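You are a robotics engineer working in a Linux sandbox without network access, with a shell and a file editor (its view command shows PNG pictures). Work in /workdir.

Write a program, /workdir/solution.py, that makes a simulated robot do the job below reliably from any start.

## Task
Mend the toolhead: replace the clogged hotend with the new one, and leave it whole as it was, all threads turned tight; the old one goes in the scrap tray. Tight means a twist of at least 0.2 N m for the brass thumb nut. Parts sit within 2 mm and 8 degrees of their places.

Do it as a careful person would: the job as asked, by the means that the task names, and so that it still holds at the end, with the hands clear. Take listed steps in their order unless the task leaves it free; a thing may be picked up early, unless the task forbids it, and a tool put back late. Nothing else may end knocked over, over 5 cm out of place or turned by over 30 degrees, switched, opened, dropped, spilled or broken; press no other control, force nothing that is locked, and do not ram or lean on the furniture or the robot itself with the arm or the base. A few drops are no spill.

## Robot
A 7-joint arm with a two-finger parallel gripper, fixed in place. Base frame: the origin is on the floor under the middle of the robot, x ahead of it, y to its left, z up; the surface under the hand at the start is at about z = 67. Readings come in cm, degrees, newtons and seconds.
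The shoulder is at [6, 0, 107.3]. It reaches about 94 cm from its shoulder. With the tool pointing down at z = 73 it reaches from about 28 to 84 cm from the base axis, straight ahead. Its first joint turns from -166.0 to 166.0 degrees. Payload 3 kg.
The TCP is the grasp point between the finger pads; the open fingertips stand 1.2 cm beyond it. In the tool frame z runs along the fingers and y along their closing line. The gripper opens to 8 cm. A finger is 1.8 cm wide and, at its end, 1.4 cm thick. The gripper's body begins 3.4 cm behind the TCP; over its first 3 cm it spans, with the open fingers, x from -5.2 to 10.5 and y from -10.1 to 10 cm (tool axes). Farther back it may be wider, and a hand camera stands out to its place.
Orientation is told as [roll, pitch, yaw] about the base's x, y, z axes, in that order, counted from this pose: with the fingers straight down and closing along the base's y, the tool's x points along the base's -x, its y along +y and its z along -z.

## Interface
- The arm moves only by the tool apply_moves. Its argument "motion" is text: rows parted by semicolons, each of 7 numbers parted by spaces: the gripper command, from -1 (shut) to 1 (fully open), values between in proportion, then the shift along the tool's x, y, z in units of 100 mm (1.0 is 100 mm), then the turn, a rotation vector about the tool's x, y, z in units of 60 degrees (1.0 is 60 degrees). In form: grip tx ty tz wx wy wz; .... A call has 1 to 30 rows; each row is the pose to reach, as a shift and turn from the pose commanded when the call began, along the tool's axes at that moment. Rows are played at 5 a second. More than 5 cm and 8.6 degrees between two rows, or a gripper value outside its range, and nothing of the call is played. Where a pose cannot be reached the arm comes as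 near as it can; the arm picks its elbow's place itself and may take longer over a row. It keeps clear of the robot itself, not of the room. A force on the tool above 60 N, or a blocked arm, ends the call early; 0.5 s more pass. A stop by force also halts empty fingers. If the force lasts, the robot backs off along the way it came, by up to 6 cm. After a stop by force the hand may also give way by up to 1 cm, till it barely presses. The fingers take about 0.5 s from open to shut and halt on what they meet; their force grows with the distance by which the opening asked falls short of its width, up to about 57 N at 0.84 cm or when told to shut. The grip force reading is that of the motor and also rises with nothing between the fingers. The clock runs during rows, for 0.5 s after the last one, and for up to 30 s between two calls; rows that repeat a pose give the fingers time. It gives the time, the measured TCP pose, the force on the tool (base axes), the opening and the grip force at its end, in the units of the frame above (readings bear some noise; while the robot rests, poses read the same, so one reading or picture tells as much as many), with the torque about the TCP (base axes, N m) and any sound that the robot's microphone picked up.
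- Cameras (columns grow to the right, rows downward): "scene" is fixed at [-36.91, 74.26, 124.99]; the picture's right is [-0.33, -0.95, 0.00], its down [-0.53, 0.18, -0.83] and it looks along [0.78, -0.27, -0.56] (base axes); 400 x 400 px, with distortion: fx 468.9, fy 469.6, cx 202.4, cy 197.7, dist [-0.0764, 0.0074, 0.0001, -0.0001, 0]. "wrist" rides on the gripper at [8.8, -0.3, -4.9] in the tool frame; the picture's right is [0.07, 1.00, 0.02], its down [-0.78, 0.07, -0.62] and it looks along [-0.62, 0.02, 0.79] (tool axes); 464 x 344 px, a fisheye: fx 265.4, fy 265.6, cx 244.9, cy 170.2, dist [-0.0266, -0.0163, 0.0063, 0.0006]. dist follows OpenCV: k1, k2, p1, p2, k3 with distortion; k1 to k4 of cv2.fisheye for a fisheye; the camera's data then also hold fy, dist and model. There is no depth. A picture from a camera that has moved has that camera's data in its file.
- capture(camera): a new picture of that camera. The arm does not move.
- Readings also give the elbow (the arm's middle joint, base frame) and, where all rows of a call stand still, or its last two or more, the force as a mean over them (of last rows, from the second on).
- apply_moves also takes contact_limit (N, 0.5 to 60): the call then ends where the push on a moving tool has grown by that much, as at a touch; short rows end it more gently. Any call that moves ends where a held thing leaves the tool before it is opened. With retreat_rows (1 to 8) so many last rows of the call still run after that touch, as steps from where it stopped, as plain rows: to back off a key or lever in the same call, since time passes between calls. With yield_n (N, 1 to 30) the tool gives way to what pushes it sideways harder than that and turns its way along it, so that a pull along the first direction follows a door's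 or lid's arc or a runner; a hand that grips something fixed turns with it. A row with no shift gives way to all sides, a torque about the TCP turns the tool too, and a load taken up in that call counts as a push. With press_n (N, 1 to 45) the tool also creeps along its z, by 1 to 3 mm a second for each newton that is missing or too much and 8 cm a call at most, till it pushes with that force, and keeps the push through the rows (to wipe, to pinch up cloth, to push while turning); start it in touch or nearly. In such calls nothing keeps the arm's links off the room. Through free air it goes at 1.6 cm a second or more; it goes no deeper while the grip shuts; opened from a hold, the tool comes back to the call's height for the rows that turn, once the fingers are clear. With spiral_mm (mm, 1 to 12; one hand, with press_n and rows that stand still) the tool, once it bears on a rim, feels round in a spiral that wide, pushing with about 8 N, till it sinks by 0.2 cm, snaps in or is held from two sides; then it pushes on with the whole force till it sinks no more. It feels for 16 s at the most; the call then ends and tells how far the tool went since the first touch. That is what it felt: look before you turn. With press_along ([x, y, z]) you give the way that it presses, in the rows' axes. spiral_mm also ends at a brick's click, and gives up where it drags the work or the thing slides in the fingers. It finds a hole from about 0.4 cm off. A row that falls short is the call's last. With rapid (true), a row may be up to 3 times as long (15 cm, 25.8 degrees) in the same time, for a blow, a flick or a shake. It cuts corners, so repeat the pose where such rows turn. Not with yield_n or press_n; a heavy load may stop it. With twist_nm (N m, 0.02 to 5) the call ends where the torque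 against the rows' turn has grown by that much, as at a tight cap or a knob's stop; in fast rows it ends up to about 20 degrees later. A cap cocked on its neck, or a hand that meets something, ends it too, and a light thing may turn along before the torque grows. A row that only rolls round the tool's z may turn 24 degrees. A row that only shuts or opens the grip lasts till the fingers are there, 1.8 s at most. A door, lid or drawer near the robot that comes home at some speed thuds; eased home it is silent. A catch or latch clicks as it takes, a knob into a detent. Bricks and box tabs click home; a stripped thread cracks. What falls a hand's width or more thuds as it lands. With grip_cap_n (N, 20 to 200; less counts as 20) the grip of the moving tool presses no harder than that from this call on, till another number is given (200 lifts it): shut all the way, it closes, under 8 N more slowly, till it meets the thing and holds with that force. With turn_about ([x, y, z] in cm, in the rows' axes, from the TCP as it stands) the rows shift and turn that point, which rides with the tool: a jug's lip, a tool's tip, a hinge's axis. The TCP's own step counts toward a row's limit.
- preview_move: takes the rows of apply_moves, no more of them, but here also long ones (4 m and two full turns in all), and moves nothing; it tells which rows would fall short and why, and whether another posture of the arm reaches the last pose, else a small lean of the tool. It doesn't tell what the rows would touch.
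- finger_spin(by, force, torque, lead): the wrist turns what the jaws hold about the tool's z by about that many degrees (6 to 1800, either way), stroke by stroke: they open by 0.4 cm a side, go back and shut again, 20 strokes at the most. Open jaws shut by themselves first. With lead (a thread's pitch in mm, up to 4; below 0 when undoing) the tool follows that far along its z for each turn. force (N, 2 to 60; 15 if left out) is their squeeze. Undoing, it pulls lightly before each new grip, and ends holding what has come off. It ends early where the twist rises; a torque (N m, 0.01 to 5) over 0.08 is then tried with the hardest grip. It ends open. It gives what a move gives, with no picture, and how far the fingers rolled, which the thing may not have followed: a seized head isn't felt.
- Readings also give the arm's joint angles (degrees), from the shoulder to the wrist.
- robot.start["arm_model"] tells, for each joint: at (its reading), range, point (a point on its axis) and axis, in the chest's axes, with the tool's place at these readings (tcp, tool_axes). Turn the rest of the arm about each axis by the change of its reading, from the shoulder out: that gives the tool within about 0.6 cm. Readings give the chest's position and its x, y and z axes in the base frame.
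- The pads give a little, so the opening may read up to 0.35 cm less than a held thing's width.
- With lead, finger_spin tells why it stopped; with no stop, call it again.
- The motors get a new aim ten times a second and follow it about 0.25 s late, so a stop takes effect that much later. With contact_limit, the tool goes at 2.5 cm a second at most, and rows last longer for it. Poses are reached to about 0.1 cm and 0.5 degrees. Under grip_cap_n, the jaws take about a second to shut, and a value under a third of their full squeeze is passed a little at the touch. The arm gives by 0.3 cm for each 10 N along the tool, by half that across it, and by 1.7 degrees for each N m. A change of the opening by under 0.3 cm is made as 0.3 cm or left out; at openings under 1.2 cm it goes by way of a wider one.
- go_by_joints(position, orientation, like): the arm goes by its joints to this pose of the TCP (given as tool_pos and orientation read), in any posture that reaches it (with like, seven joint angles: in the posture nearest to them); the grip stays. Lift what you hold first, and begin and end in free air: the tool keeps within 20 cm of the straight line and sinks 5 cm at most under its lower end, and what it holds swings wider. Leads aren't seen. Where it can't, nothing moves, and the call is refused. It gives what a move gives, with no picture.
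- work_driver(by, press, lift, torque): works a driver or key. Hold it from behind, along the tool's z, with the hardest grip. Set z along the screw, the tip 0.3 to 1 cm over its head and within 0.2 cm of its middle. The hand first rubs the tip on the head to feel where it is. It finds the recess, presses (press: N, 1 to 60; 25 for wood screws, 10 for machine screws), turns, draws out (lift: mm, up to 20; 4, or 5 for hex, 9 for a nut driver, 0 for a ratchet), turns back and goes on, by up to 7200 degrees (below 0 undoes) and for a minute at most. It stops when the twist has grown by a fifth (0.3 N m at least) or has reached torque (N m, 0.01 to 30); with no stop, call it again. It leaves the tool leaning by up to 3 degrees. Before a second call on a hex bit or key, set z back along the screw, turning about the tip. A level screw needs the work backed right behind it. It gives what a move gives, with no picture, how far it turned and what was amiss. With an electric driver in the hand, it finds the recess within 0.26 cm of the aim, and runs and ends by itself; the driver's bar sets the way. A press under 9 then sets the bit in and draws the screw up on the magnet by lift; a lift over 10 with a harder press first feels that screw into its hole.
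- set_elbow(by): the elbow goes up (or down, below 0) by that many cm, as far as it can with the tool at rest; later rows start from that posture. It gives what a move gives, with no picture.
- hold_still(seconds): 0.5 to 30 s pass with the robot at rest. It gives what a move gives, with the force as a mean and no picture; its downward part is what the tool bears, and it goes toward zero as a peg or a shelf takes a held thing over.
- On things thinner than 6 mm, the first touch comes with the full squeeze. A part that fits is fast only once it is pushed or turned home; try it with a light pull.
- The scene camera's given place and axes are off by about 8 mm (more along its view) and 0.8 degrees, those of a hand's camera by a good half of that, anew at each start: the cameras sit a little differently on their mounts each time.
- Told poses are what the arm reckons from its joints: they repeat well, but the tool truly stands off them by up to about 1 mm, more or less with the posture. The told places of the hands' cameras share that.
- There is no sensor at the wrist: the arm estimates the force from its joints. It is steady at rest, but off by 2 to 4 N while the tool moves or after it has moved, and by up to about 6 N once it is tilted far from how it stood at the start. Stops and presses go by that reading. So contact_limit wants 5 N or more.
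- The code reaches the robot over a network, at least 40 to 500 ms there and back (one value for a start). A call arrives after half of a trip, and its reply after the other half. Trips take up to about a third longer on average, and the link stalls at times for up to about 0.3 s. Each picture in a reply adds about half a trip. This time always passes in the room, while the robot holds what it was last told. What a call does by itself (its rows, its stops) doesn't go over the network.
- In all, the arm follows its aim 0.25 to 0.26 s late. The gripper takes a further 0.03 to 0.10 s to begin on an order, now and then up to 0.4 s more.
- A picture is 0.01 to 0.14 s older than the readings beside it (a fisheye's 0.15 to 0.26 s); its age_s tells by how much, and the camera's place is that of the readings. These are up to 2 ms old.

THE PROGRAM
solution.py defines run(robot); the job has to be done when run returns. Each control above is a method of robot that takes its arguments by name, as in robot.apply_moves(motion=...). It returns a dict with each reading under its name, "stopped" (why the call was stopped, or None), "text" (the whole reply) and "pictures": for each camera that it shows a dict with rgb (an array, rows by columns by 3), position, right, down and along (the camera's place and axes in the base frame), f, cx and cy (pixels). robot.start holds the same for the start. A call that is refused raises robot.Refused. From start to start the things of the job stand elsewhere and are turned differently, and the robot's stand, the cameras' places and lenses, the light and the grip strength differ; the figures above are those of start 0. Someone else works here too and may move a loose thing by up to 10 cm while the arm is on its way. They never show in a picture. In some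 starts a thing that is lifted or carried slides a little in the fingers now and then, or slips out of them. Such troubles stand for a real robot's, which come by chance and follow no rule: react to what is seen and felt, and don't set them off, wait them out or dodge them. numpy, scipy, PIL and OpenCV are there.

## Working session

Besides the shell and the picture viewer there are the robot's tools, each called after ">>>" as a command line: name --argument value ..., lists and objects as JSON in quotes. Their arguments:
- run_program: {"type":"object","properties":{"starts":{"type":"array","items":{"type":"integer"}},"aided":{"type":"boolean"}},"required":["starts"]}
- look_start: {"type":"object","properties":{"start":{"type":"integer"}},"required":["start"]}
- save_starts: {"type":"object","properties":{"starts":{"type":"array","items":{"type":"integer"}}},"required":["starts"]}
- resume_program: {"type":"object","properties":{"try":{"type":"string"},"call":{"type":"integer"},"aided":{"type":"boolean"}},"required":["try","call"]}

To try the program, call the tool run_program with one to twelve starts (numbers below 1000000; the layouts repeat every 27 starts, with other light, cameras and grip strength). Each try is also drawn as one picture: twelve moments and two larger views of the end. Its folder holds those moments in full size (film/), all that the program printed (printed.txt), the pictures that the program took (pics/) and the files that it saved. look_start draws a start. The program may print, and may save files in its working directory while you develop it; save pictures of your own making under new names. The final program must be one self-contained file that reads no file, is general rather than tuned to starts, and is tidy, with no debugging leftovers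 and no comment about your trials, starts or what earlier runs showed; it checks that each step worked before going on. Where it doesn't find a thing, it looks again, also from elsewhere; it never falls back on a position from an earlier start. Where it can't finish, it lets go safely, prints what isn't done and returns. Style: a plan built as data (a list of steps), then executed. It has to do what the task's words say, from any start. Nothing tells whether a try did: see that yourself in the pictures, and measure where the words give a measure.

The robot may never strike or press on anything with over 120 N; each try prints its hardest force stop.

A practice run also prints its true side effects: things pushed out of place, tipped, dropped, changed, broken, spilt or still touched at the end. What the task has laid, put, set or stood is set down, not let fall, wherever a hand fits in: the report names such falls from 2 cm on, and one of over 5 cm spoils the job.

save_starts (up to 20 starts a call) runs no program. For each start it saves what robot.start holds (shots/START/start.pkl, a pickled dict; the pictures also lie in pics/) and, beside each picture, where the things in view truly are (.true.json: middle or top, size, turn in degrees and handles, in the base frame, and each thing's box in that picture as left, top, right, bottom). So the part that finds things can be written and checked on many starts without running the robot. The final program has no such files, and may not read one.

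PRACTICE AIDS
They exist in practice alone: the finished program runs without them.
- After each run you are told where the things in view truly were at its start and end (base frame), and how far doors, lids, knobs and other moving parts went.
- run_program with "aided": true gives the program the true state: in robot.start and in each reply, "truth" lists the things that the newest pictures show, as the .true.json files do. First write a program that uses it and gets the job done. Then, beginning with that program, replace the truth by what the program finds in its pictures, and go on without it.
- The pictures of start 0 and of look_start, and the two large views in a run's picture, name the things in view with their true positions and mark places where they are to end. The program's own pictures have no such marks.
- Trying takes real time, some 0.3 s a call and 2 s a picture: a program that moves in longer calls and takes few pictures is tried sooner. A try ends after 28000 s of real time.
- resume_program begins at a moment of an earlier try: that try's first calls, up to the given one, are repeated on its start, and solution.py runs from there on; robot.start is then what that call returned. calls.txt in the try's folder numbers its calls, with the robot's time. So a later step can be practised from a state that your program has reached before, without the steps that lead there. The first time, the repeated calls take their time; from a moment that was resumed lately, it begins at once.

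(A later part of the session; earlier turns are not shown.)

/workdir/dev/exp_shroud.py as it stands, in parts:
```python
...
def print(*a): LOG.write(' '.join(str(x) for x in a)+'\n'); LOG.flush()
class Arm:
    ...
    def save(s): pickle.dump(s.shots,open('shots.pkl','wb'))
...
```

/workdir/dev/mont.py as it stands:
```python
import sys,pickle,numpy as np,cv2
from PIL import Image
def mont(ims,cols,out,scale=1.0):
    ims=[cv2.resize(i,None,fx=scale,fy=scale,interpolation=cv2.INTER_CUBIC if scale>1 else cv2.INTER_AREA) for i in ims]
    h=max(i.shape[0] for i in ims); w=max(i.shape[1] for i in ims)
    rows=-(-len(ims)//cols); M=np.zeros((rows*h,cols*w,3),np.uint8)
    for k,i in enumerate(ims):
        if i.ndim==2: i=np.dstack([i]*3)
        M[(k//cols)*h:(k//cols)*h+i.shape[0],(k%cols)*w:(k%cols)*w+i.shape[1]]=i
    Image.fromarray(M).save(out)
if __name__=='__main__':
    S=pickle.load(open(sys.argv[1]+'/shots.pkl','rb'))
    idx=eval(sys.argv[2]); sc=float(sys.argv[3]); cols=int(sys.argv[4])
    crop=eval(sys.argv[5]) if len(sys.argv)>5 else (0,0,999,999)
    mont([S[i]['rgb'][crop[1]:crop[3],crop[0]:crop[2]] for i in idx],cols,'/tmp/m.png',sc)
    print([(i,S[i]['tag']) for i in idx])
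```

>>> run_program --starts '[1,3,4,8,10,13,14,16,17,18]' --aided true

```text
start 1: the program ran to its end; ended at 53 s after 45 calls; force stops 0; side effects: none; picture: runs/017_start1/film.png
truly, at the start (base frame, cm): new hotend middle [11.9, 51.4, 69.1], turned -130.0 degrees; fan shroud middle [25.8, 59.7, 72.5], turned -47.0 degrees; brass thumb nut middle [22.5, 63.2, 73.1], turned -47.0 degrees; brass thumb nut middle [29.1, 56.1, 73.1], turned 71.0 degrees; clogged hotend middle [25.8, 59.6, 70.5], turned -47.0 degrees; scrap tray top [13.7, 69.7, 68.4], turned -48.0 degrees; red t-shirt middle [62.8, 23.2, 68.3], its own corners (two of the hem, then the upper outer ends) [[58.4, -1.1, 68.2], [38.3, 20.2, 68.3], [54.6, 46.2, 68.3], [85.3, 13.6, 68.3]], the middle of its top edge [75.5, 35.2, 68.2], 100% lying open
truly, at the end (base frame, cm): new hotend middle [11.9, 51.4, 69.1], turned -130.0 degrees; fan shroud middle [25.8, 59.7, 72.5], turned -47.0 degrees; brass thumb nut middle [22.5, 63.2, 73.1], turned -62.0 degrees; brass thumb nut middle [29.1, 56.1, 73.1], turned 71.0 degrees; clogged hotend middle [25.8, 59.6, 70.5], turned -47.0 degrees; scrap tray top [13.7, 69.7, 68.4], turned -48.0 degrees; scrap tray middle [13.7, 69.7, 69.4], turned -48.0 degrees; toolhead leaflet middle [42.2, 74.2, 81.5], turned -54.0 degrees; levelling wheel middle [5.2, 77.4, 68.8], turned -27.0 degrees; levelling wheel middle [11.5, 83.7, 68.8], turned -65.0 degrees; linear bearing middle [-4.3, 73.8, 69.2], turned -2.0 degrees; levelling wheel middle [1.0, 84.9, 68.8], turned 8.0 degrees; linear bearing middle [-4.1, 78.2, 69.2], turned -2.0 degrees; bearing rest middle [-8.1, 76.2, 68.4], turned -2.0 degrees; linear bearing middle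 [-12.1, 74.1, 69.2], turned -2.0 degrees; linear bearing middle [-11.9, 78.5, 69.2], turned -2.0 degrees

start 3: the program ran to its end; ended at 57 s after 45 calls; force stops 0; side effects: none; picture: runs/017_start3/film.png
truly, at the start (base frame, cm): new hotend middle [5.3, 55.1, 74.3], turned -72.0 degrees; fan shroud middle [17.9, 67.4, 77.9], turned -42.0 degrees; brass thumb nut middle [14.0, 70.9, 78.7], turned 139.0 degrees; brass thumb nut middle [21.9, 63.8, 78.8], turned -3.0 degrees; clogged hotend middle [17.9, 67.3, 75.8], turned -42.0 degrees; scrap tray top [4.0, 78.1, 73.5], turned -41.0 degrees; red t-shirt middle [64.2, 28.5, 73.4], its own corners (two of the hem, then the upper outer ends) [[61.6, 2.4, 73.3], [38.4, 23.2, 73.4], [53.4, 52.3, 73.4], [88.9, 20.5, 73.4]], the middle of its top edge [76.6, 42.4, 73.3], 100% lying open
truly, at the end (base frame, cm): new hotend middle [5.3, 55.1, 74.3], turned -72.0 degrees; fan shroud middle [17.9, 67.4, 77.9], turned -42.0 degrees; brass thumb nut middle [14.0, 70.9, 78.6], turned 79.0 degrees; brass thumb nut middle [21.9, 63.8, 78.8], turned -3.0 degrees; clogged hotend middle [17.9, 67.3, 75.8], turned -42.0 degrees; scrap tray top [4.0, 78.1, 73.5], turned -41.0 degrees; scrap tray middle [4.0, 78.1, 74.5], turned -41.0 degrees; toolhead leaflet middle [27.8, 97.9, 86.3], turned -40.0 degrees; levelling wheel middle [-9.6, 89.9, 74.0], turned -67.0 degrees; linear bearing middle [-14.3, 82.5, 74.3], turned -40.0 degrees; linear bearing middle [-17.4, 78.7, 74.3], turned -40.0 degrees; bearing rest middle [-19.1, 83.3, 73.5], turned -40.0 degrees; levelling wheel middle [-8.1, 100.3, 74.0], turned -47.0 degrees; linear bearing middle [-20.8, 87.9, 74.3], turned -40.0 degrees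; linear bearing middle [-23.9, 84.1, 74.3], turned -40.0 degrees; levelling wheel middle [-16.5, 100.6, 74.0], turned -58.0 degrees

start 4: the program ran to its end; ended at 56 s after 45 calls; force stops 0; side effects: none; picture: runs/017_start4/film.png
truly, at the start (base frame, cm): new hotend middle [26.3, 76.5, 71.1], turned 75.0 degrees; fan shroud middle [21.6, 70.5, 74.3], turned -41.0 degrees; brass thumb nut middle [18.0, 73.7, 75.0], turned 125.0 degrees; brass thumb nut middle [25.2, 67.4, 75.1], turned 125.0 degrees; clogged hotend middle [21.6, 70.5, 72.4], turned -41.0 degrees; scrap tray top [11.3, 79.5, 70.4], turned -42.0 degrees; linear bearing middle [-11.3, 83.2, 71.1], turned -60.0 degrees
truly, at the end (base frame, cm): new hotend middle [26.3, 76.5, 71.1], turned 75.0 degrees; fan shroud middle [21.6, 70.5, 74.3], turned -41.0 degrees; brass thumb nut middle [18.0, 73.7, 75.0], turned 65.0 degrees; brass thumb nut middle [25.2, 67.4, 75.1], turned 125.0 degrees; clogged hotend middle [21.6, 70.5, 72.4], turned -41.0 degrees; scrap tray top [11.3, 79.5, 70.4], turned -42.0 degrees; scrap tray middle [11.3, 79.5, 71.3], turned -42.0 degrees; levelling wheel middle [-1.3, 90.2, 70.8], turned -64.0 degrees; toolhead leaflet middle [41.6, 88.7, 83.0], turned -59.0 degrees; linear bearing middle [-7.3, 85.5, 71.1], turned -60.0 degrees; linear bearing middle [-11.3, 83.2, 71.1], turned -60.0 degrees; levelling wheel middle [4.0, 102.0, 70.8], turned -55.0 degrees; bearing rest middle [-11.4, 87.9, 70.3], turned -60.0 degrees; levelling wheel middle [-5.0, 97.4, 70.8], turned -79.0 degrees; linear bearing middle [-11.4, 92.5, 71.1], turned -60.0 degrees; linear bearing middle [-15.4, 90.2, 71.1], turned -60.0 degrees

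start 8: the program ran to its end; ended at 53 s after 45 calls; force stops 0; side effects: none; picture: runs/017_start8/film.png
truly, at the start (base frame, cm): new hotend middle [44.8, 57.8, 64.4], turned 54.0 degrees; fan shroud middle [27.5, 63.7, 67.5], turned -1.0 degrees; brass thumb nut middle [23.1, 63.8, 68.0], turned -1.0 degrees; brass thumb nut middle [32.0, 63.6, 68.0], turned -1.0 degrees; clogged hotend middle [27.5, 63.6, 65.7], turned -1.0 degrees; scrap tray top [13.0, 65.8, 63.8], turned 5.0 degrees; linear bearing middle [-2.9, 48.6, 64.5], turned -20.0 degrees; linear bearing middle [-10.0, 51.1, 64.5], turned -20.0 degrees; linear bearing middle [-1.6, 52.3, 64.5], turned -20.0 degrees; bearing rest middle [-5.8, 51.7, 63.8], turned -20.0 degrees; linear bearing middle [-8.7, 54.8, 64.5], turned -20.0 degrees; belt clamp middle [-25.2, 45.8, 64.1], turned 2.0 degrees; levelling wheel middle [-9.7, 62.4, 64.2], turned -13.0 degrees; levelling wheel middle [-7.1, 69.3, 64.2], turned -42.0 degrees; heated bed middle [-23.8, 64.7, 65.0], turned -9.0 degrees; scrap tray middle [13.0, 65.8, 64.7], turned 5.0 degrees
truly, at the end (base frame, cm): new hotend middle [44.8, 57.8, 64.4], turned 54.0 degrees; fan shroud middle [27.5, 63.7, 67.5], turned -1.0 degrees; brass thumb nut middle [23.1, 63.8, 68.0], turned -28.0 degrees; brass thumb nut middle [32.0, 63.6, 68.0], turned -1.0 degrees; clogged hotend middle [27.5, 63.6, 65.7], turned -1.0 degrees; scrap tray top [13.0, 65.8, 63.8], turned 5.0 degrees; scrap tray middle [13.0, 65.8, 64.7], turned 5.0 degrees; toolhead leaflet middle [29.0, 91.0, 76.3], turned -4.0 degrees; levelling wheel middle [-1.2, 73.6, 64.2], turned -35.0 degrees; linear bearing middle [-1.6, 52.3, 64.5], turned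 -20.0 degrees; linear bearing middle [-2.9, 48.6, 64.5], turned -20.0 degrees; levelling wheel middle [-7.1, 69.3, 64.2], turned -42.0 degrees; bearing rest middle [-5.8, 51.7, 63.8], turned -20.0 degrees; levelling wheel middle [-9.7, 62.4, 64.2], turned -13.0 degrees; linear bearing middle [-8.7, 54.8, 64.5], turned -20.0 degrees; levelling wheel middle [-9.3, 76.4, 64.2], turned -51.0 degrees

start 10: the program ran to its end; ended at 52 s after 45 calls; force stops 0; side effects: none; picture: runs/017_start10/film.png
truly, at the start (base frame, cm): new hotend middle [45.3, -32.4, 73.1], turned 49.0 degrees; fan shroud middle [53.7, -17.2, 76.7], turned -138.0 degrees; brass thumb nut middle [57.6, -13.7, 77.4], turned -138.0 degrees; brass thumb nut middle [49.8, -20.8, 77.6], turned 74.0 degrees; clogged hotend middle [53.7, -17.2, 74.6], turned -138.0 degrees; scrap tray top [68.0, -8.3, 72.3], turned -138.0 degrees; red t-shirt middle [15.1, -54.6, 72.1], its own corners (two of the hem, then the upper outer ends) [[-10.8, -49.2, 72.1], [12.5, -28.2, 72.2], [40.0, -46.4, 72.2], [4.3, -78.5, 72.2]], the middle of its top edge [27.7, -68.5, 72.1], 100% lying open
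truly, at the end (base frame, cm): new hotend middle [45.3, -32.4, 73.1], turned 49.0 degrees; fan shroud middle [53.7, -17.2, 76.7], turned -138.0 degrees; brass thumb nut middle [57.6, -13.7, 77.4], turned -164.0 degrees; brass thumb nut middle [49.8, -20.8, 77.6], turned 74.0 degrees; clogged hotend middle [53.7, -17.2, 74.6], turned -138.0 degrees; scrap tray top [68.0, -8.3, 72.3], turned -138.0 degrees; scrap tray middle [68.0, -8.3, 73.3], turned -138.0 degrees; levelling wheel middle [72.8, 2.9, 72.8], turned -115.0 degrees; levelling wheel middle [83.5, -5.1, 72.8], turned -175.0 degrees; linear bearing middle [68.6, 12.2, 73.1], turned 174.0 degrees; toolhead leaflet middle [79.5, -37.4, 85.8], turned -139.0 degrees; linear bearing middle [77.1, 11.3, 73.1], turned 174.0 degrees; bearing rest middle [73.1, 14.0, 72.3], turned 174.0 degrees; linear bearing middle [69.0, 16.7, 73.1], turned 174.0 degrees; levelling wheel middle [85.0, 6.3, 72.8], turned -168.0 degrees; linear bearing middle [77.5, 15.8, 73.1], turned 174.0 degrees

start 13: the program ran to its end; ended at 56 s after 45 calls; force stops 0; side effects: none; picture: runs/017_start13/film.png
truly, at the start (base frame, cm): new hotend middle [33.2, 47.4, 74.4], turned 66.0 degrees; fan shroud middle [22.7, 56.2, 78.1], turned -48.0 degrees; brass thumb nut middle [19.1, 60.1, 78.8], turned -48.0 degrees; brass thumb nut middle [26.3, 52.2, 78.8], turned 28.0 degrees; clogged hotend middle [22.6, 56.1, 75.9], turned -48.0 degrees; scrap tray top [14.7, 68.4, 73.6], turned -51.0 degrees; scrap tray middle [14.7, 68.4, 74.6], turned -51.0 degrees; toolhead leaflet middle [42.6, 77.9, 86.7], turned -43.0 degrees; linear bearing middle [-3.0, 71.3, 74.3], turned -64.0 degrees; linear bearing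 middle [-7.6, 69.1, 74.3], turned -64.0 degrees; levelling wheel middle [5.1, 81.5, 74.1], turned 8.0 degrees
truly, at the end (base frame, cm): new hotend middle [33.2, 47.4, 74.4], turned 66.0 degrees; fan shroud middle [22.7, 56.2, 78.1], turned -48.0 degrees; brass thumb nut middle [19.1, 60.1, 78.8], turned -80.0 degrees; brass thumb nut middle [26.3, 52.2, 78.8], turned 28.0 degrees; clogged hotend middle [22.6, 56.1, 75.9], turned -48.0 degrees; scrap tray top [14.7, 68.4, 73.6], turned -51.0 degrees; scrap tray middle [14.7, 68.4, 74.6], turned -51.0 degrees; linear bearing middle [-3.0, 71.3, 74.3], turned -64.0 degrees; levelling wheel middle [5.1, 81.5, 74.1], turned 8.0 degrees; levelling wheel middle [11.8, 86.2, 74.1], turned -76.0 degrees; toolhead leaflet middle [42.6, 77.9, 86.7], turned -43.0 degrees; linear bearing middle [-7.6, 69.1, 74.3], turned -64.0 degrees; bearing rest middle [-7.0, 73.7, 73.6], turned -64.0 degrees; linear bearing middle [-6.5, 78.4, 74.3], turned -64.0 degrees; linear bearing middle [-11.1, 76.2, 74.3], turned -64.0 degrees; levelling wheel middle [-5.1, 88.9, 74.1], turned -71.0 degrees

start 14: the program ran to its end; ended at 58 s after 45 calls; force stops 0; side effects: none; picture: runs/017_start14/film.png
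truly, at the start (base frame, cm): new hotend middle [32.7, 57.6, 71.2], turned -169.0 degrees; fan shroud middle [48.0, 47.6, 74.8], turned -84.0 degrees; brass thumb nut middle [47.4, 52.8, 75.6], turned 23.0 degrees; brass thumb nut middle [48.6, 42.5, 75.6], turned 167.0 degrees; clogged hotend middle [48.0, 47.6, 72.7], turned -84.0 degrees; scrap tray top [47.2, 63.6, 70.5], turned -97.0 degrees; scrap tray middle [47.2, 63.6, 71.5], turned -97.0 degrees; toolhead leaflet middle [79.8, 43.7, 83.2], turned -98.0 degrees
truly, at the end (base frame, cm): new hotend middle [32.7, 57.6, 71.2], turned -169.0 degrees; fan shroud middle [48.0, 47.6, 74.8], turned -84.0 degrees; brass thumb nut middle [47.4, 52.8, 75.6], turned -37.0 degrees; brass thumb nut middle [48.6, 42.5, 75.6], turned 167.0 degrees; clogged hotend middle [48.0, 47.6, 72.7], turned -84.0 degrees; scrap tray top [47.2, 63.6, 70.5], turned -97.0 degrees; scrap tray middle [47.2, 63.6, 71.5], turned -97.0 degrees; levelling wheel middle [55.9, 81.5, 70.9], turned -63.0 degrees; levelling wheel middle [47.0, 83.2, 70.9], turned -69.0 degrees; toolhead leaflet middle [79.8, 43.7, 83.2], turned -98.0 degrees; linear bearing middle [29.1, 80.3, 71.2], turned -53.0 degrees; linear bearing middle [32.7, 82.9, 71.2], turned -53.0 degrees; levelling wheel middle [37.6, 88.0, 70.9], turned -85.0 degrees; bearing rest middle [28.5, 84.8, 70.4], turned -53.0 degrees; levelling wheel middle [54.1, 93.1, 70.9], turned -105.0 degrees; linear bearing middle [24.3, 86.7, 71.2], turned -53.0 degrees

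start 16: the program ran to its end; ended at 59 s after 45 calls; force stops 0; side effects: none; picture: runs/017_start16/film.png
truly, at the start (base frame, cm): new hotend middle [12.0, 67.2, 67.5], turned 25.0 degrees; fan shroud middle [25.8, 66.9, 70.5], turned -50.0 degrees; brass thumb nut middle [23.0, 70.3, 71.2], turned 47.0 degrees; brass thumb nut middle [28.6, 63.5, 71.2], turned 124.0 degrees; clogged hotend middle [25.7, 66.9, 68.7], turned -50.0 degrees; scrap tray top [14.2, 79.9, 66.9], turned -39.0 degrees
truly, at the end (base frame, cm): new hotend middle [12.0, 67.2, 67.5], turned 25.0 degrees; fan shroud middle [25.8, 66.9, 70.5], turned -50.0 degrees; brass thumb nut middle [23.0, 70.3, 71.2], turned -11.0 degrees; brass thumb nut middle [28.6, 63.5, 71.2], turned 124.0 degrees; clogged hotend middle [25.7, 66.9, 68.7], turned -50.0 degrees; scrap tray middle [14.2, 79.9, 67.8], turned -39.0 degrees; toolhead leaflet middle [42.8, 82.6, 78.7], turned -53.0 degrees; levelling wheel middle [11.1, 91.4, 67.3], turned -42.0 degrees; levelling wheel middle [3.8, 91.0, 67.3], turned -38.0 degrees; linear bearing middle [-3.5, 81.6, 67.6], turned -70.0 degrees; linear bearing middle [-7.3, 80.3, 67.6], turned -70.0 degrees; bearing rest middle [-6.7, 84.6, 66.9], turned -70.0 degrees; linear bearing middle [-6.1, 88.9, 67.6], turned -70.0 degrees; linear bearing middle [-9.9, 87.5, 67.6], turned -70.0 degrees; levelling wheel middle [6.9, 105.9, 67.3], turned -95.0 degrees

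start 17: the program ran to its end; ended at 53 s after 45 calls; force stops 0; side effects: none; picture: runs/017_start17/film.png
truly, at the start (base frame, cm): new hotend middle [25.4, 66.1, 79.4], turned -47.0 degrees; fan shroud middle [17.2, 58.8, 82.8], turned -46.0 degrees; brass thumb nut middle [13.7, 62.4, 83.5], turned -46.0 degrees; brass thumb nut middle [20.8, 55.2, 83.6], turned 59.0 degrees; clogged hotend middle [17.2, 58.7, 80.8], turned -46.0 degrees; scrap tray top [2.8, 71.0, 78.6], turned -64.0 degrees
truly, at the end (base frame, cm): new hotend middle [25.4, 66.1, 79.4], turned -47.0 degrees; fan shroud middle [17.2, 58.8, 82.8], turned -46.0 degrees; brass thumb nut middle [13.7, 62.4, 83.5], turned -46.0 degrees; brass thumb nut middle [20.8, 55.2, 83.6], turned 59.0 degrees; clogged hotend middle [17.2, 58.7, 80.8], turned -46.0 degrees; scrap tray top [2.8, 71.0, 78.6], turned -64.0 degrees; scrap tray middle [2.8, 71.0, 79.7], turned -64.0 degrees; levelling wheel middle [-7.6, 80.8, 79.1], turned -92.0 degrees; levelling wheel middle [0.1, 85.8, 79.1], turned 7.0 degrees; linear bearing middle [-22.9, 77.0, 79.4], turned -81.0 degrees

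start 18: the program ran to its end; ended at 62 s after 45 calls; force stops 0; side effects: none; picture: runs/017_start18/film.png
truly, at the start (base frame, cm): new hotend middle [36.4, 70.9, 70.6], turned -94.0 degrees; fan shroud middle [26.2, 66.3, 74.0], turned -45.0 degrees; brass thumb nut middle [22.6, 69.8, 74.8], turned -13.0 degrees; brass thumb nut middle [29.7, 62.8, 74.8], turned -73.0 degrees; clogged hotend middle [26.1, 66.3, 72.0], turned -45.0 degrees; scrap tray top [15.9, 78.5, 69.9], turned -44.0 degrees; scrap tray middle [15.9, 78.5, 70.9], turned -44.0 degrees
truly, at the end (base frame, cm): new hotend middle [36.4, 70.9, 70.6], turned -94.0 degrees; fan shroud middle [26.2, 66.3, 74.0], turned -45.0 degrees; brass thumb nut middle [22.6, 69.8, 74.8], turned -73.0 degrees; brass thumb nut middle [29.7, 62.8, 74.8], turned -73.0 degrees; clogged hotend middle [26.1, 66.3, 72.0], turned -45.0 degrees; scrap tray top [15.9, 78.5, 69.9], turned -44.0 degrees; scrap tray middle [15.9, 78.5, 70.9], turned -44.0 degrees; levelling wheel middle [5.7, 86.6, 70.3], turned -51.0 degrees; levelling wheel middle [11.5, 93.1, 70.3], turned -62.0 degrees; toolhead leaflet middle [43.0, 90.8, 81.6], turned -47.0 degrees; linear bearing middle [-7.0, 78.1, 70.6], turned -89.0 degrees; linear bearing middle [-7.1, 85.3, 70.6], turned -89.0 degrees; bearing rest middle [-9.2, 81.7, 69.8], turned -89.0 degrees; linear bearing middle [-11.3, 78.0, 70.6], turned -89.0 degrees; levelling wheel middle [-3.3, 95.4, 70.3], turned -48.0 degrees; levelling wheel middle [5.6, 102.4, 70.3], turned -17.0 degrees
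```

```bash
cd /workdir; for r in runs/017*; do echo -n "$r "; grep "^##" $r/log.txt; grep -c "out of reach" $r/log.txt | grep -v '^0' ; done
```

```text
runs/017_start1 ## 2.4 57.8 [-47.0] [-62.0] [0.21, 0.02, 0.22, 0.29, 0.46, 0.49, 0.6, 0.53, 0.26, 0.16, 0.11, 0.26]
runs/017_start10 ## 2.6 55.3 [-138.0] [-164.0] [0.32, 0.5, 0.71, 0.5, 0.31, 0.52, 0.62, 0.83, 0.98, 0.79, 0.51, 0.47]
runs/017_start13 ## 2.7 47.2 [-48.0] [-80.0] [0.1, 0.34, 0.47, 0.51, 0.46, 0.3, 0.42, 0.41, 0.88, 0.74, 0.63, 0.84]
runs/017_start14 ## 2.6 63.3 [23.0] [-37.0] [-0.07, 0.02, -0.27, -0.02, -0.1, -0.14, -0.08, -0.16, -0.02, -0.14, -0.06, 0.02]
runs/017_start16 ## 2.2 56.1 [47.0] [-11.0] [0.08, 0.22, 0.33, 0.09, -0.02, 0.16, 0.1, 0.13, 0.03, -0.06, 0.14, -0.01]
runs/017_start17 ## 2.5 31.7 [-46.0] [-46.0] [0.14, 0.09, 0.08, 0.11, 0.16, 0.06, 0.0, 0.18, 0.13, 0.06, 0.11, 0.08]
18
runs/017_start18 ## 2.5 31.9 [-13.0] [-73.0] [0.0, -0.06, -0.07, 0.04, -0.01, 0.17, 0.1, 0.1, 0.04, 0.19, 0.28, 0.19]
runs/017_start3 ## 2.6 60.3 [139.0] [79.0] [-0.07, -0.05, -0.13, -0.02, 0.02, 0.1, -0.06, -0.03, -0.01, 0.0, -0.04, -0.07]
runs/017_start4 ## 2.4 58.6 [125.0] [65.0] [0.25, 0.17, 0.14, 0.2, 0.03, -0.02, 0.18, 0.21, 0.02, 0.06, 0.11, 0.19]
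runs/017_start8 ## 2.2 51.3 [-1.0] [-28.0] [-0.04, 0.09, 0.28, 0.05, 0.13, 0.2, 0.3, 0.38, 0.49, 0.28, 0.26, 0.13]
```

```bash
cd /workdir; grep -B1 "out of reach" runs/017_start17/log.txt | head -3 | cut -c1-330; python3 - <<'E'
import pickle,glob,sys
sys.path.insert(0,'dev')
from mont import mont
ims=[]
for r in [1,3,4,8,10,13,14,16,18]:
    S=pickle.load(open(f'runs/017_start{r}/shots.pkl','rb')); ims+= [S[3]['rgb'][:240],S[5]['rgb'][:240]]
mont(ims,4,'/tmp/m.png',0.9)
E
```

```text
move t 3.9 [-10.62, 44.35, 110.44] [0.0, 0.2, 72.5] F [-0.8, -0.4, -0.8] T [0.29, -0.14, 0.02] w 8.0 0.0 j7 -9.3 | None | out of reach, approached as far as the arm can: row 10 (row 10: the arm would meet the robot's body; short by 0.7 cm and 4.0 degrees)
move t 6.8 [-2.08, 44.41, 110.75] [0.2, -0.2, 70.9] F [0.1, -1.0, 0.7] T [0.14, 0.01, 0.13] w 8.0 0.0 j7 -25.3 | None | out of reach, approached as far as the arm can: row 3 (row 3: the arm would meet the robot's body; short by 2.0 cm and 0.0 degrees)
move t 8.4 [-2.13, 44.41, 110.75] [0.0, -0.2, 70.9] F [0.1, -0.9, 0.7] T [0.13, 0.02, 0.11] w 8.0 0.0 j7 -25.3 | None | out of reach, approached as far as the arm can: row 1 (row 1: the arm would meet the robot's body; short by 3.8 cm and 3.0 degrees)
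```

View /tmp/m.png

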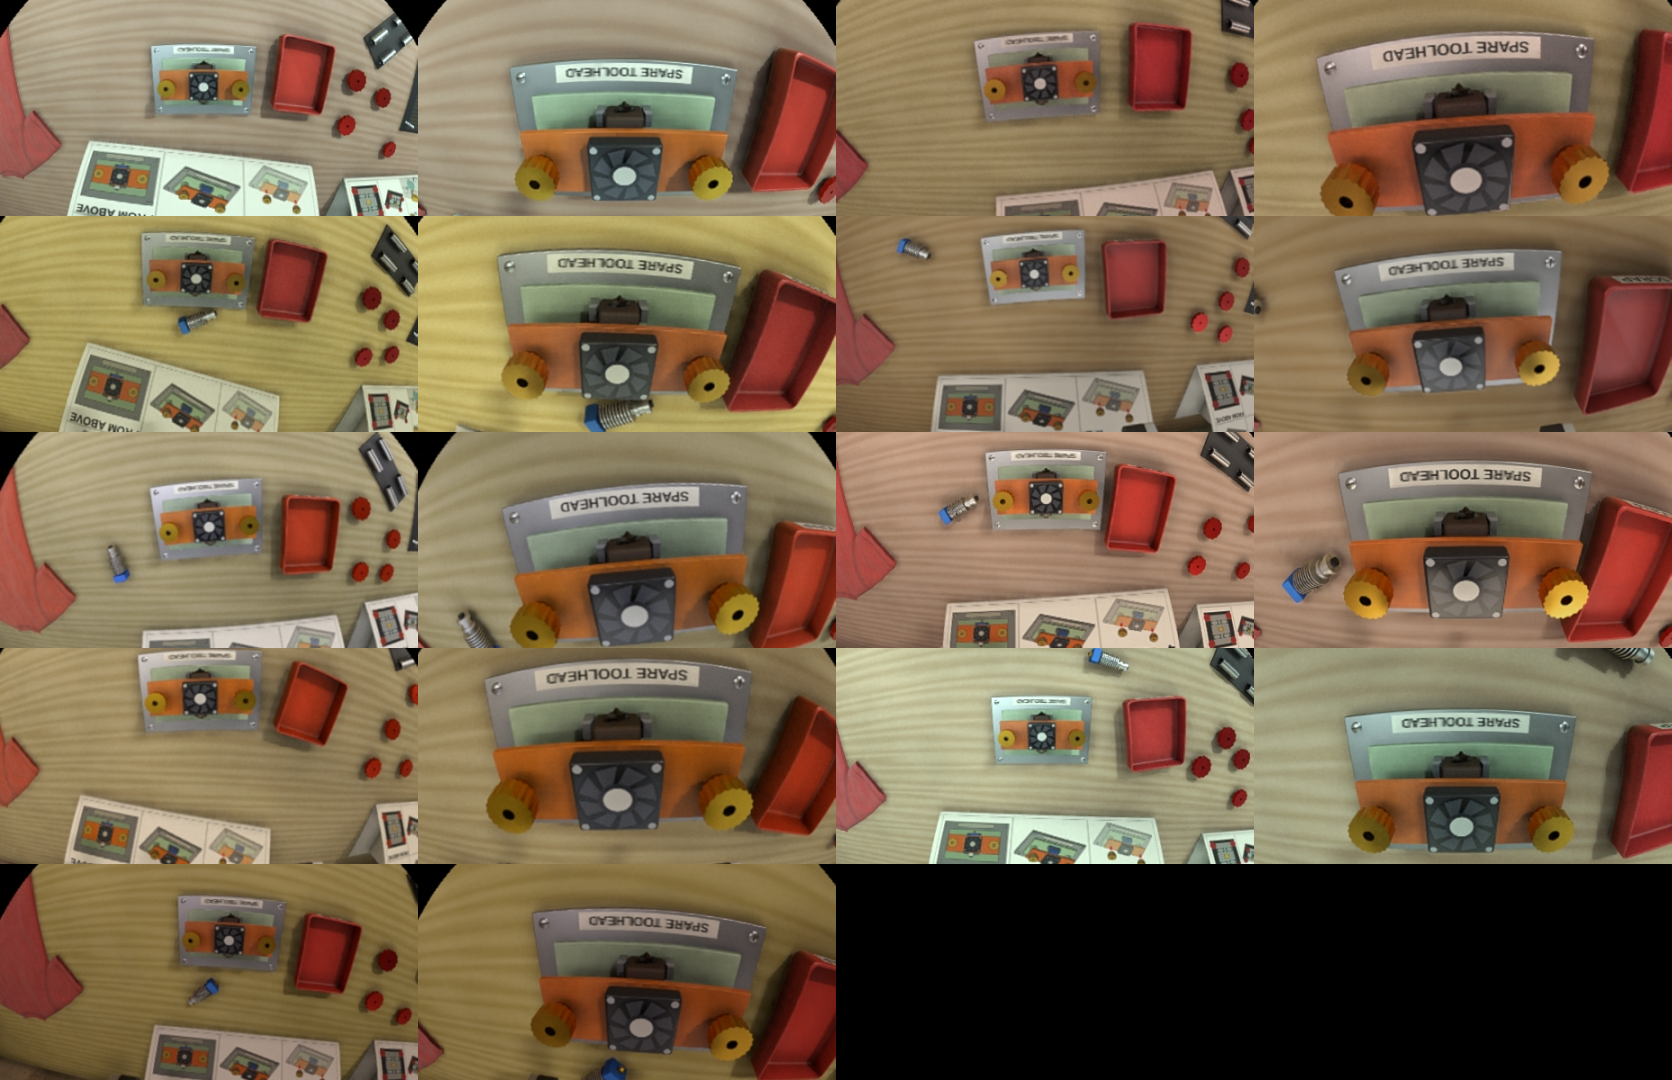

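```bash
cd /workdir; sed 's/ F .* j7/ j7/; s/out of reach, approached as far as the arm can//' runs/017_start17/log.txt | head -12 | cut -c1-190; ls runs/017_start17/film | head -20; python3 -c "
from PIL import Image
im=Image.open('runs/017_start17/film.png'); print(im.size); im.thumbnail((1200,1200)); im.save('/tmp/m.png')"
```

```text
move t 3.9 [-10.62, 44.35, 110.44] [0.0, 0.2, 72.5] j7 -9.3 | None | : row 10 (row 10: the arm would meet the robot's body; short by 0.7 cm and 4.0 degrees)
move t 6.8 [-2.08, 44.41, 110.75] [0.2, -0.2, 70.9] j7 -25.3 | None | : row 3 (row 3: the arm would meet the robot's body; short by 2.0 cm and 0.0 degrees)
move t 8.4 [-2.13, 44.41, 110.75] [0.0, -0.2, 70.9] j7 -25.3 | None | : row 1 (row 1: the arm would meet the robot's body; short by 3.8 cm and 3.0 degrees)
move t 10.1 [-1.21, 45.17, 110.6] [0.0, -0.2, 69.9] j7 -25.0 | None | : row 1 (row 1: the arm would meet the robot's body; short by 2.6 cm and 3.0 degrees)
move t 11.8 [-1.03, 45.26, 110.41] [0.1, -0.2, 69.4] j7 -24.6 | None | : row 1 (row 1: the arm would meet the robot's body; short by 3.6 cm and 3.0 degrees)
move t 13.5 [-0.9, 45.42, 110.24] [0.1, -0.2, 69.4] j7 -24.7 | None | : row 1 (row 1: the arm would meet the robot's body; short by 3.4 cm and 3.0 degrees)
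move t 15.3 [-0.69, 45.53, 110.08] [0.0, -0.2, 68.9] j7 -24.4 | None | : row 1 (row 1: the arm would meet the robot's body; short by 2.4 cm and 7.0 degrees)
move t 17.1 [-0.6, 45.49, 109.98] [0.1, -0.2, 68.9] j7 -24.5 | None | : row 1 (row 1: the arm would meet the robot's body; short by 3.8 cm and 5.0 degrees)
move t 18.7 [-0.6, 45.49, 109.98] [0.0, -0.2, 68.9] j7 -24.5 | stopped in row 1: the arm was blocked (arm near the robot's body); the commanded pose is now the measured one | : row 1 (row 1:
move t 20.3 [-0.46, 45.66, 109.78] [0.0, -0.2, 68.9] j7 -24.6 | None | : row 1 (row 1: the arm would meet the robot's body; short by 3.4 cm and 3.0 degrees) / stops so far: 1
move t 22.2 [0.27, 50.93, 106.07] [0.0, -0.1, 63.5] j7 -14.8 | None | : row 2 (row 2: the arm would meet the robot's body; short by 1.3 cm and 1.0 degrees) / stops so far: 1
move t 24.0 [0.27, 50.92, 106.08] [0.0, -0.3, 63.5] j7 -14.9 | None | : row 1 (row 1: the arm would meet the robot's body; short by 3.9 cm and 2.0 degrees) / stops so far: 1
00_0s.png
01_7s.png
02_12s.png
03_17s.png
04_22s.png
05_27s.png
06_27s.png
07_33s.png
08_39s.png
09_45s.png
10_51s.png
11_53s.png
(1280, 1000)
```

View /tmp/m.png

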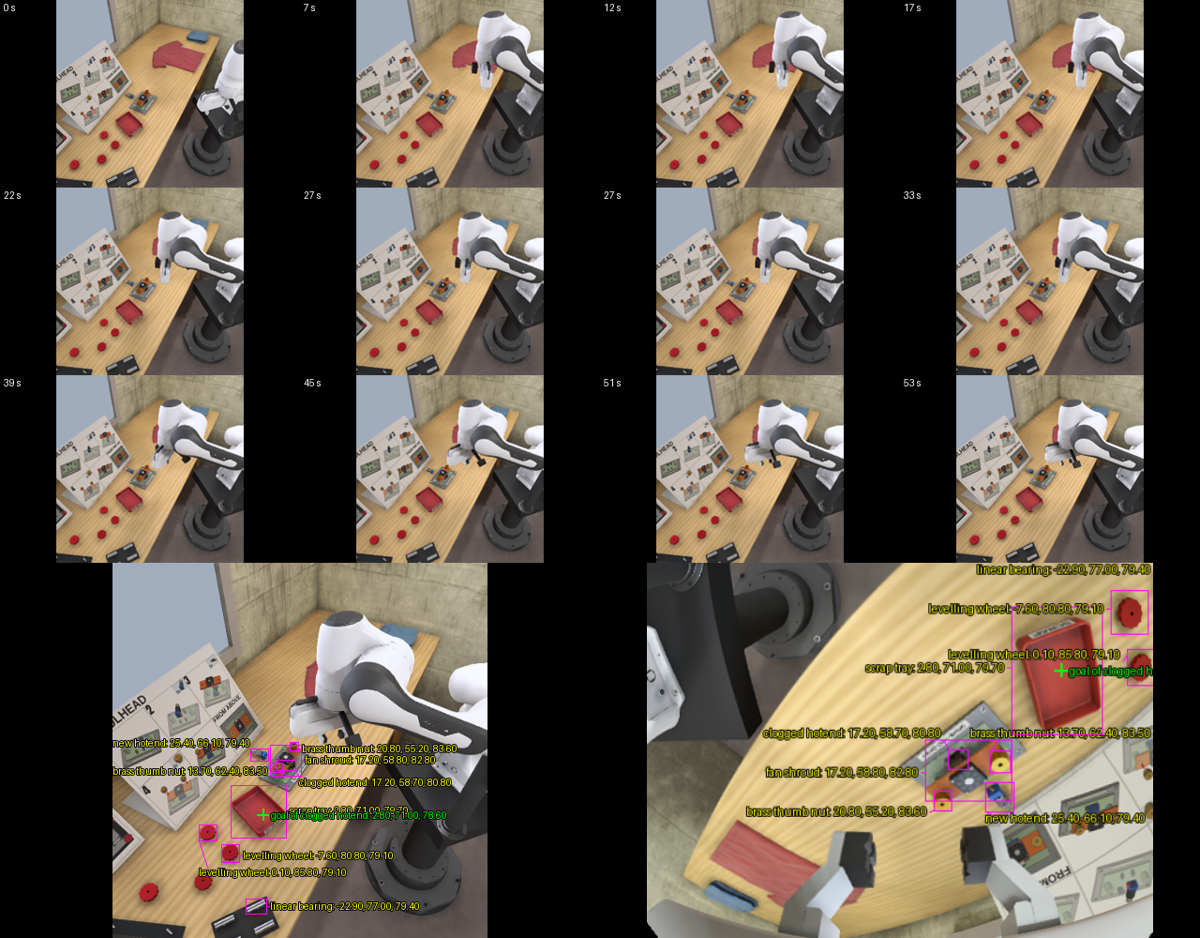

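```bash
cd /workdir
cat > dev/cam.py <<'E'
import numpy as np, cv2, pickle
from scipy.spatial.transform import Rotation as Rot
def load(r): return pickle.load(open(f'/workdir/runs/{r}/shots.pkl','rb'))
def zoom(pic,box,sc,out='/tmp/m.png',step=10):
    x0,y0,x1,y1=box
    im=cv2.resize(pic['rgb'][y0:y1,x0:x1],None,fx=sc,fy=sc,interpolation=cv2.INTER_CUBIC)
    im=(255*(im/255.)**0.7).astype(np.uint8)
    for x in range(-(-x0//step)*step,x1,step):
        X=int((x-x0+.5)*sc); cv2.line(im,(X,0),(X,8),(0,255,255),1); cv2.putText(im,str(x),(X-12,20),0,0.35,(0,255,255))
        for y in range(-(-y0//step)*step,y1,step): cv2.circle(im,(X,int((y-y0+.5)*sc)),1,(0,255,255),-1)
    for y in range(-(-y0//step)*step,y1,step):
        Y=int((y-y0+.5)*sc); cv2.putText(im,str(y),(2,Y+4),0,0.35,(0,255,255))
    if out: cv2.imwrite(out,im[...,::-1])
    return im
E
cd dev; python3 -c "
from cam import *
from mont import mont
S=load('010_start0'); E=load('011_start0')
mont([zoom(S[5],(165,108,325,212),5.5,None),zoom(S[7],(160,200,325,290),5.5,None),zoom(E[5],(165,85,325,195),5.5,None),zoom(E[4],(205,40,365,175),4.5,None)],2,'/tmp/m.png')"
```

```text
(no output)
```

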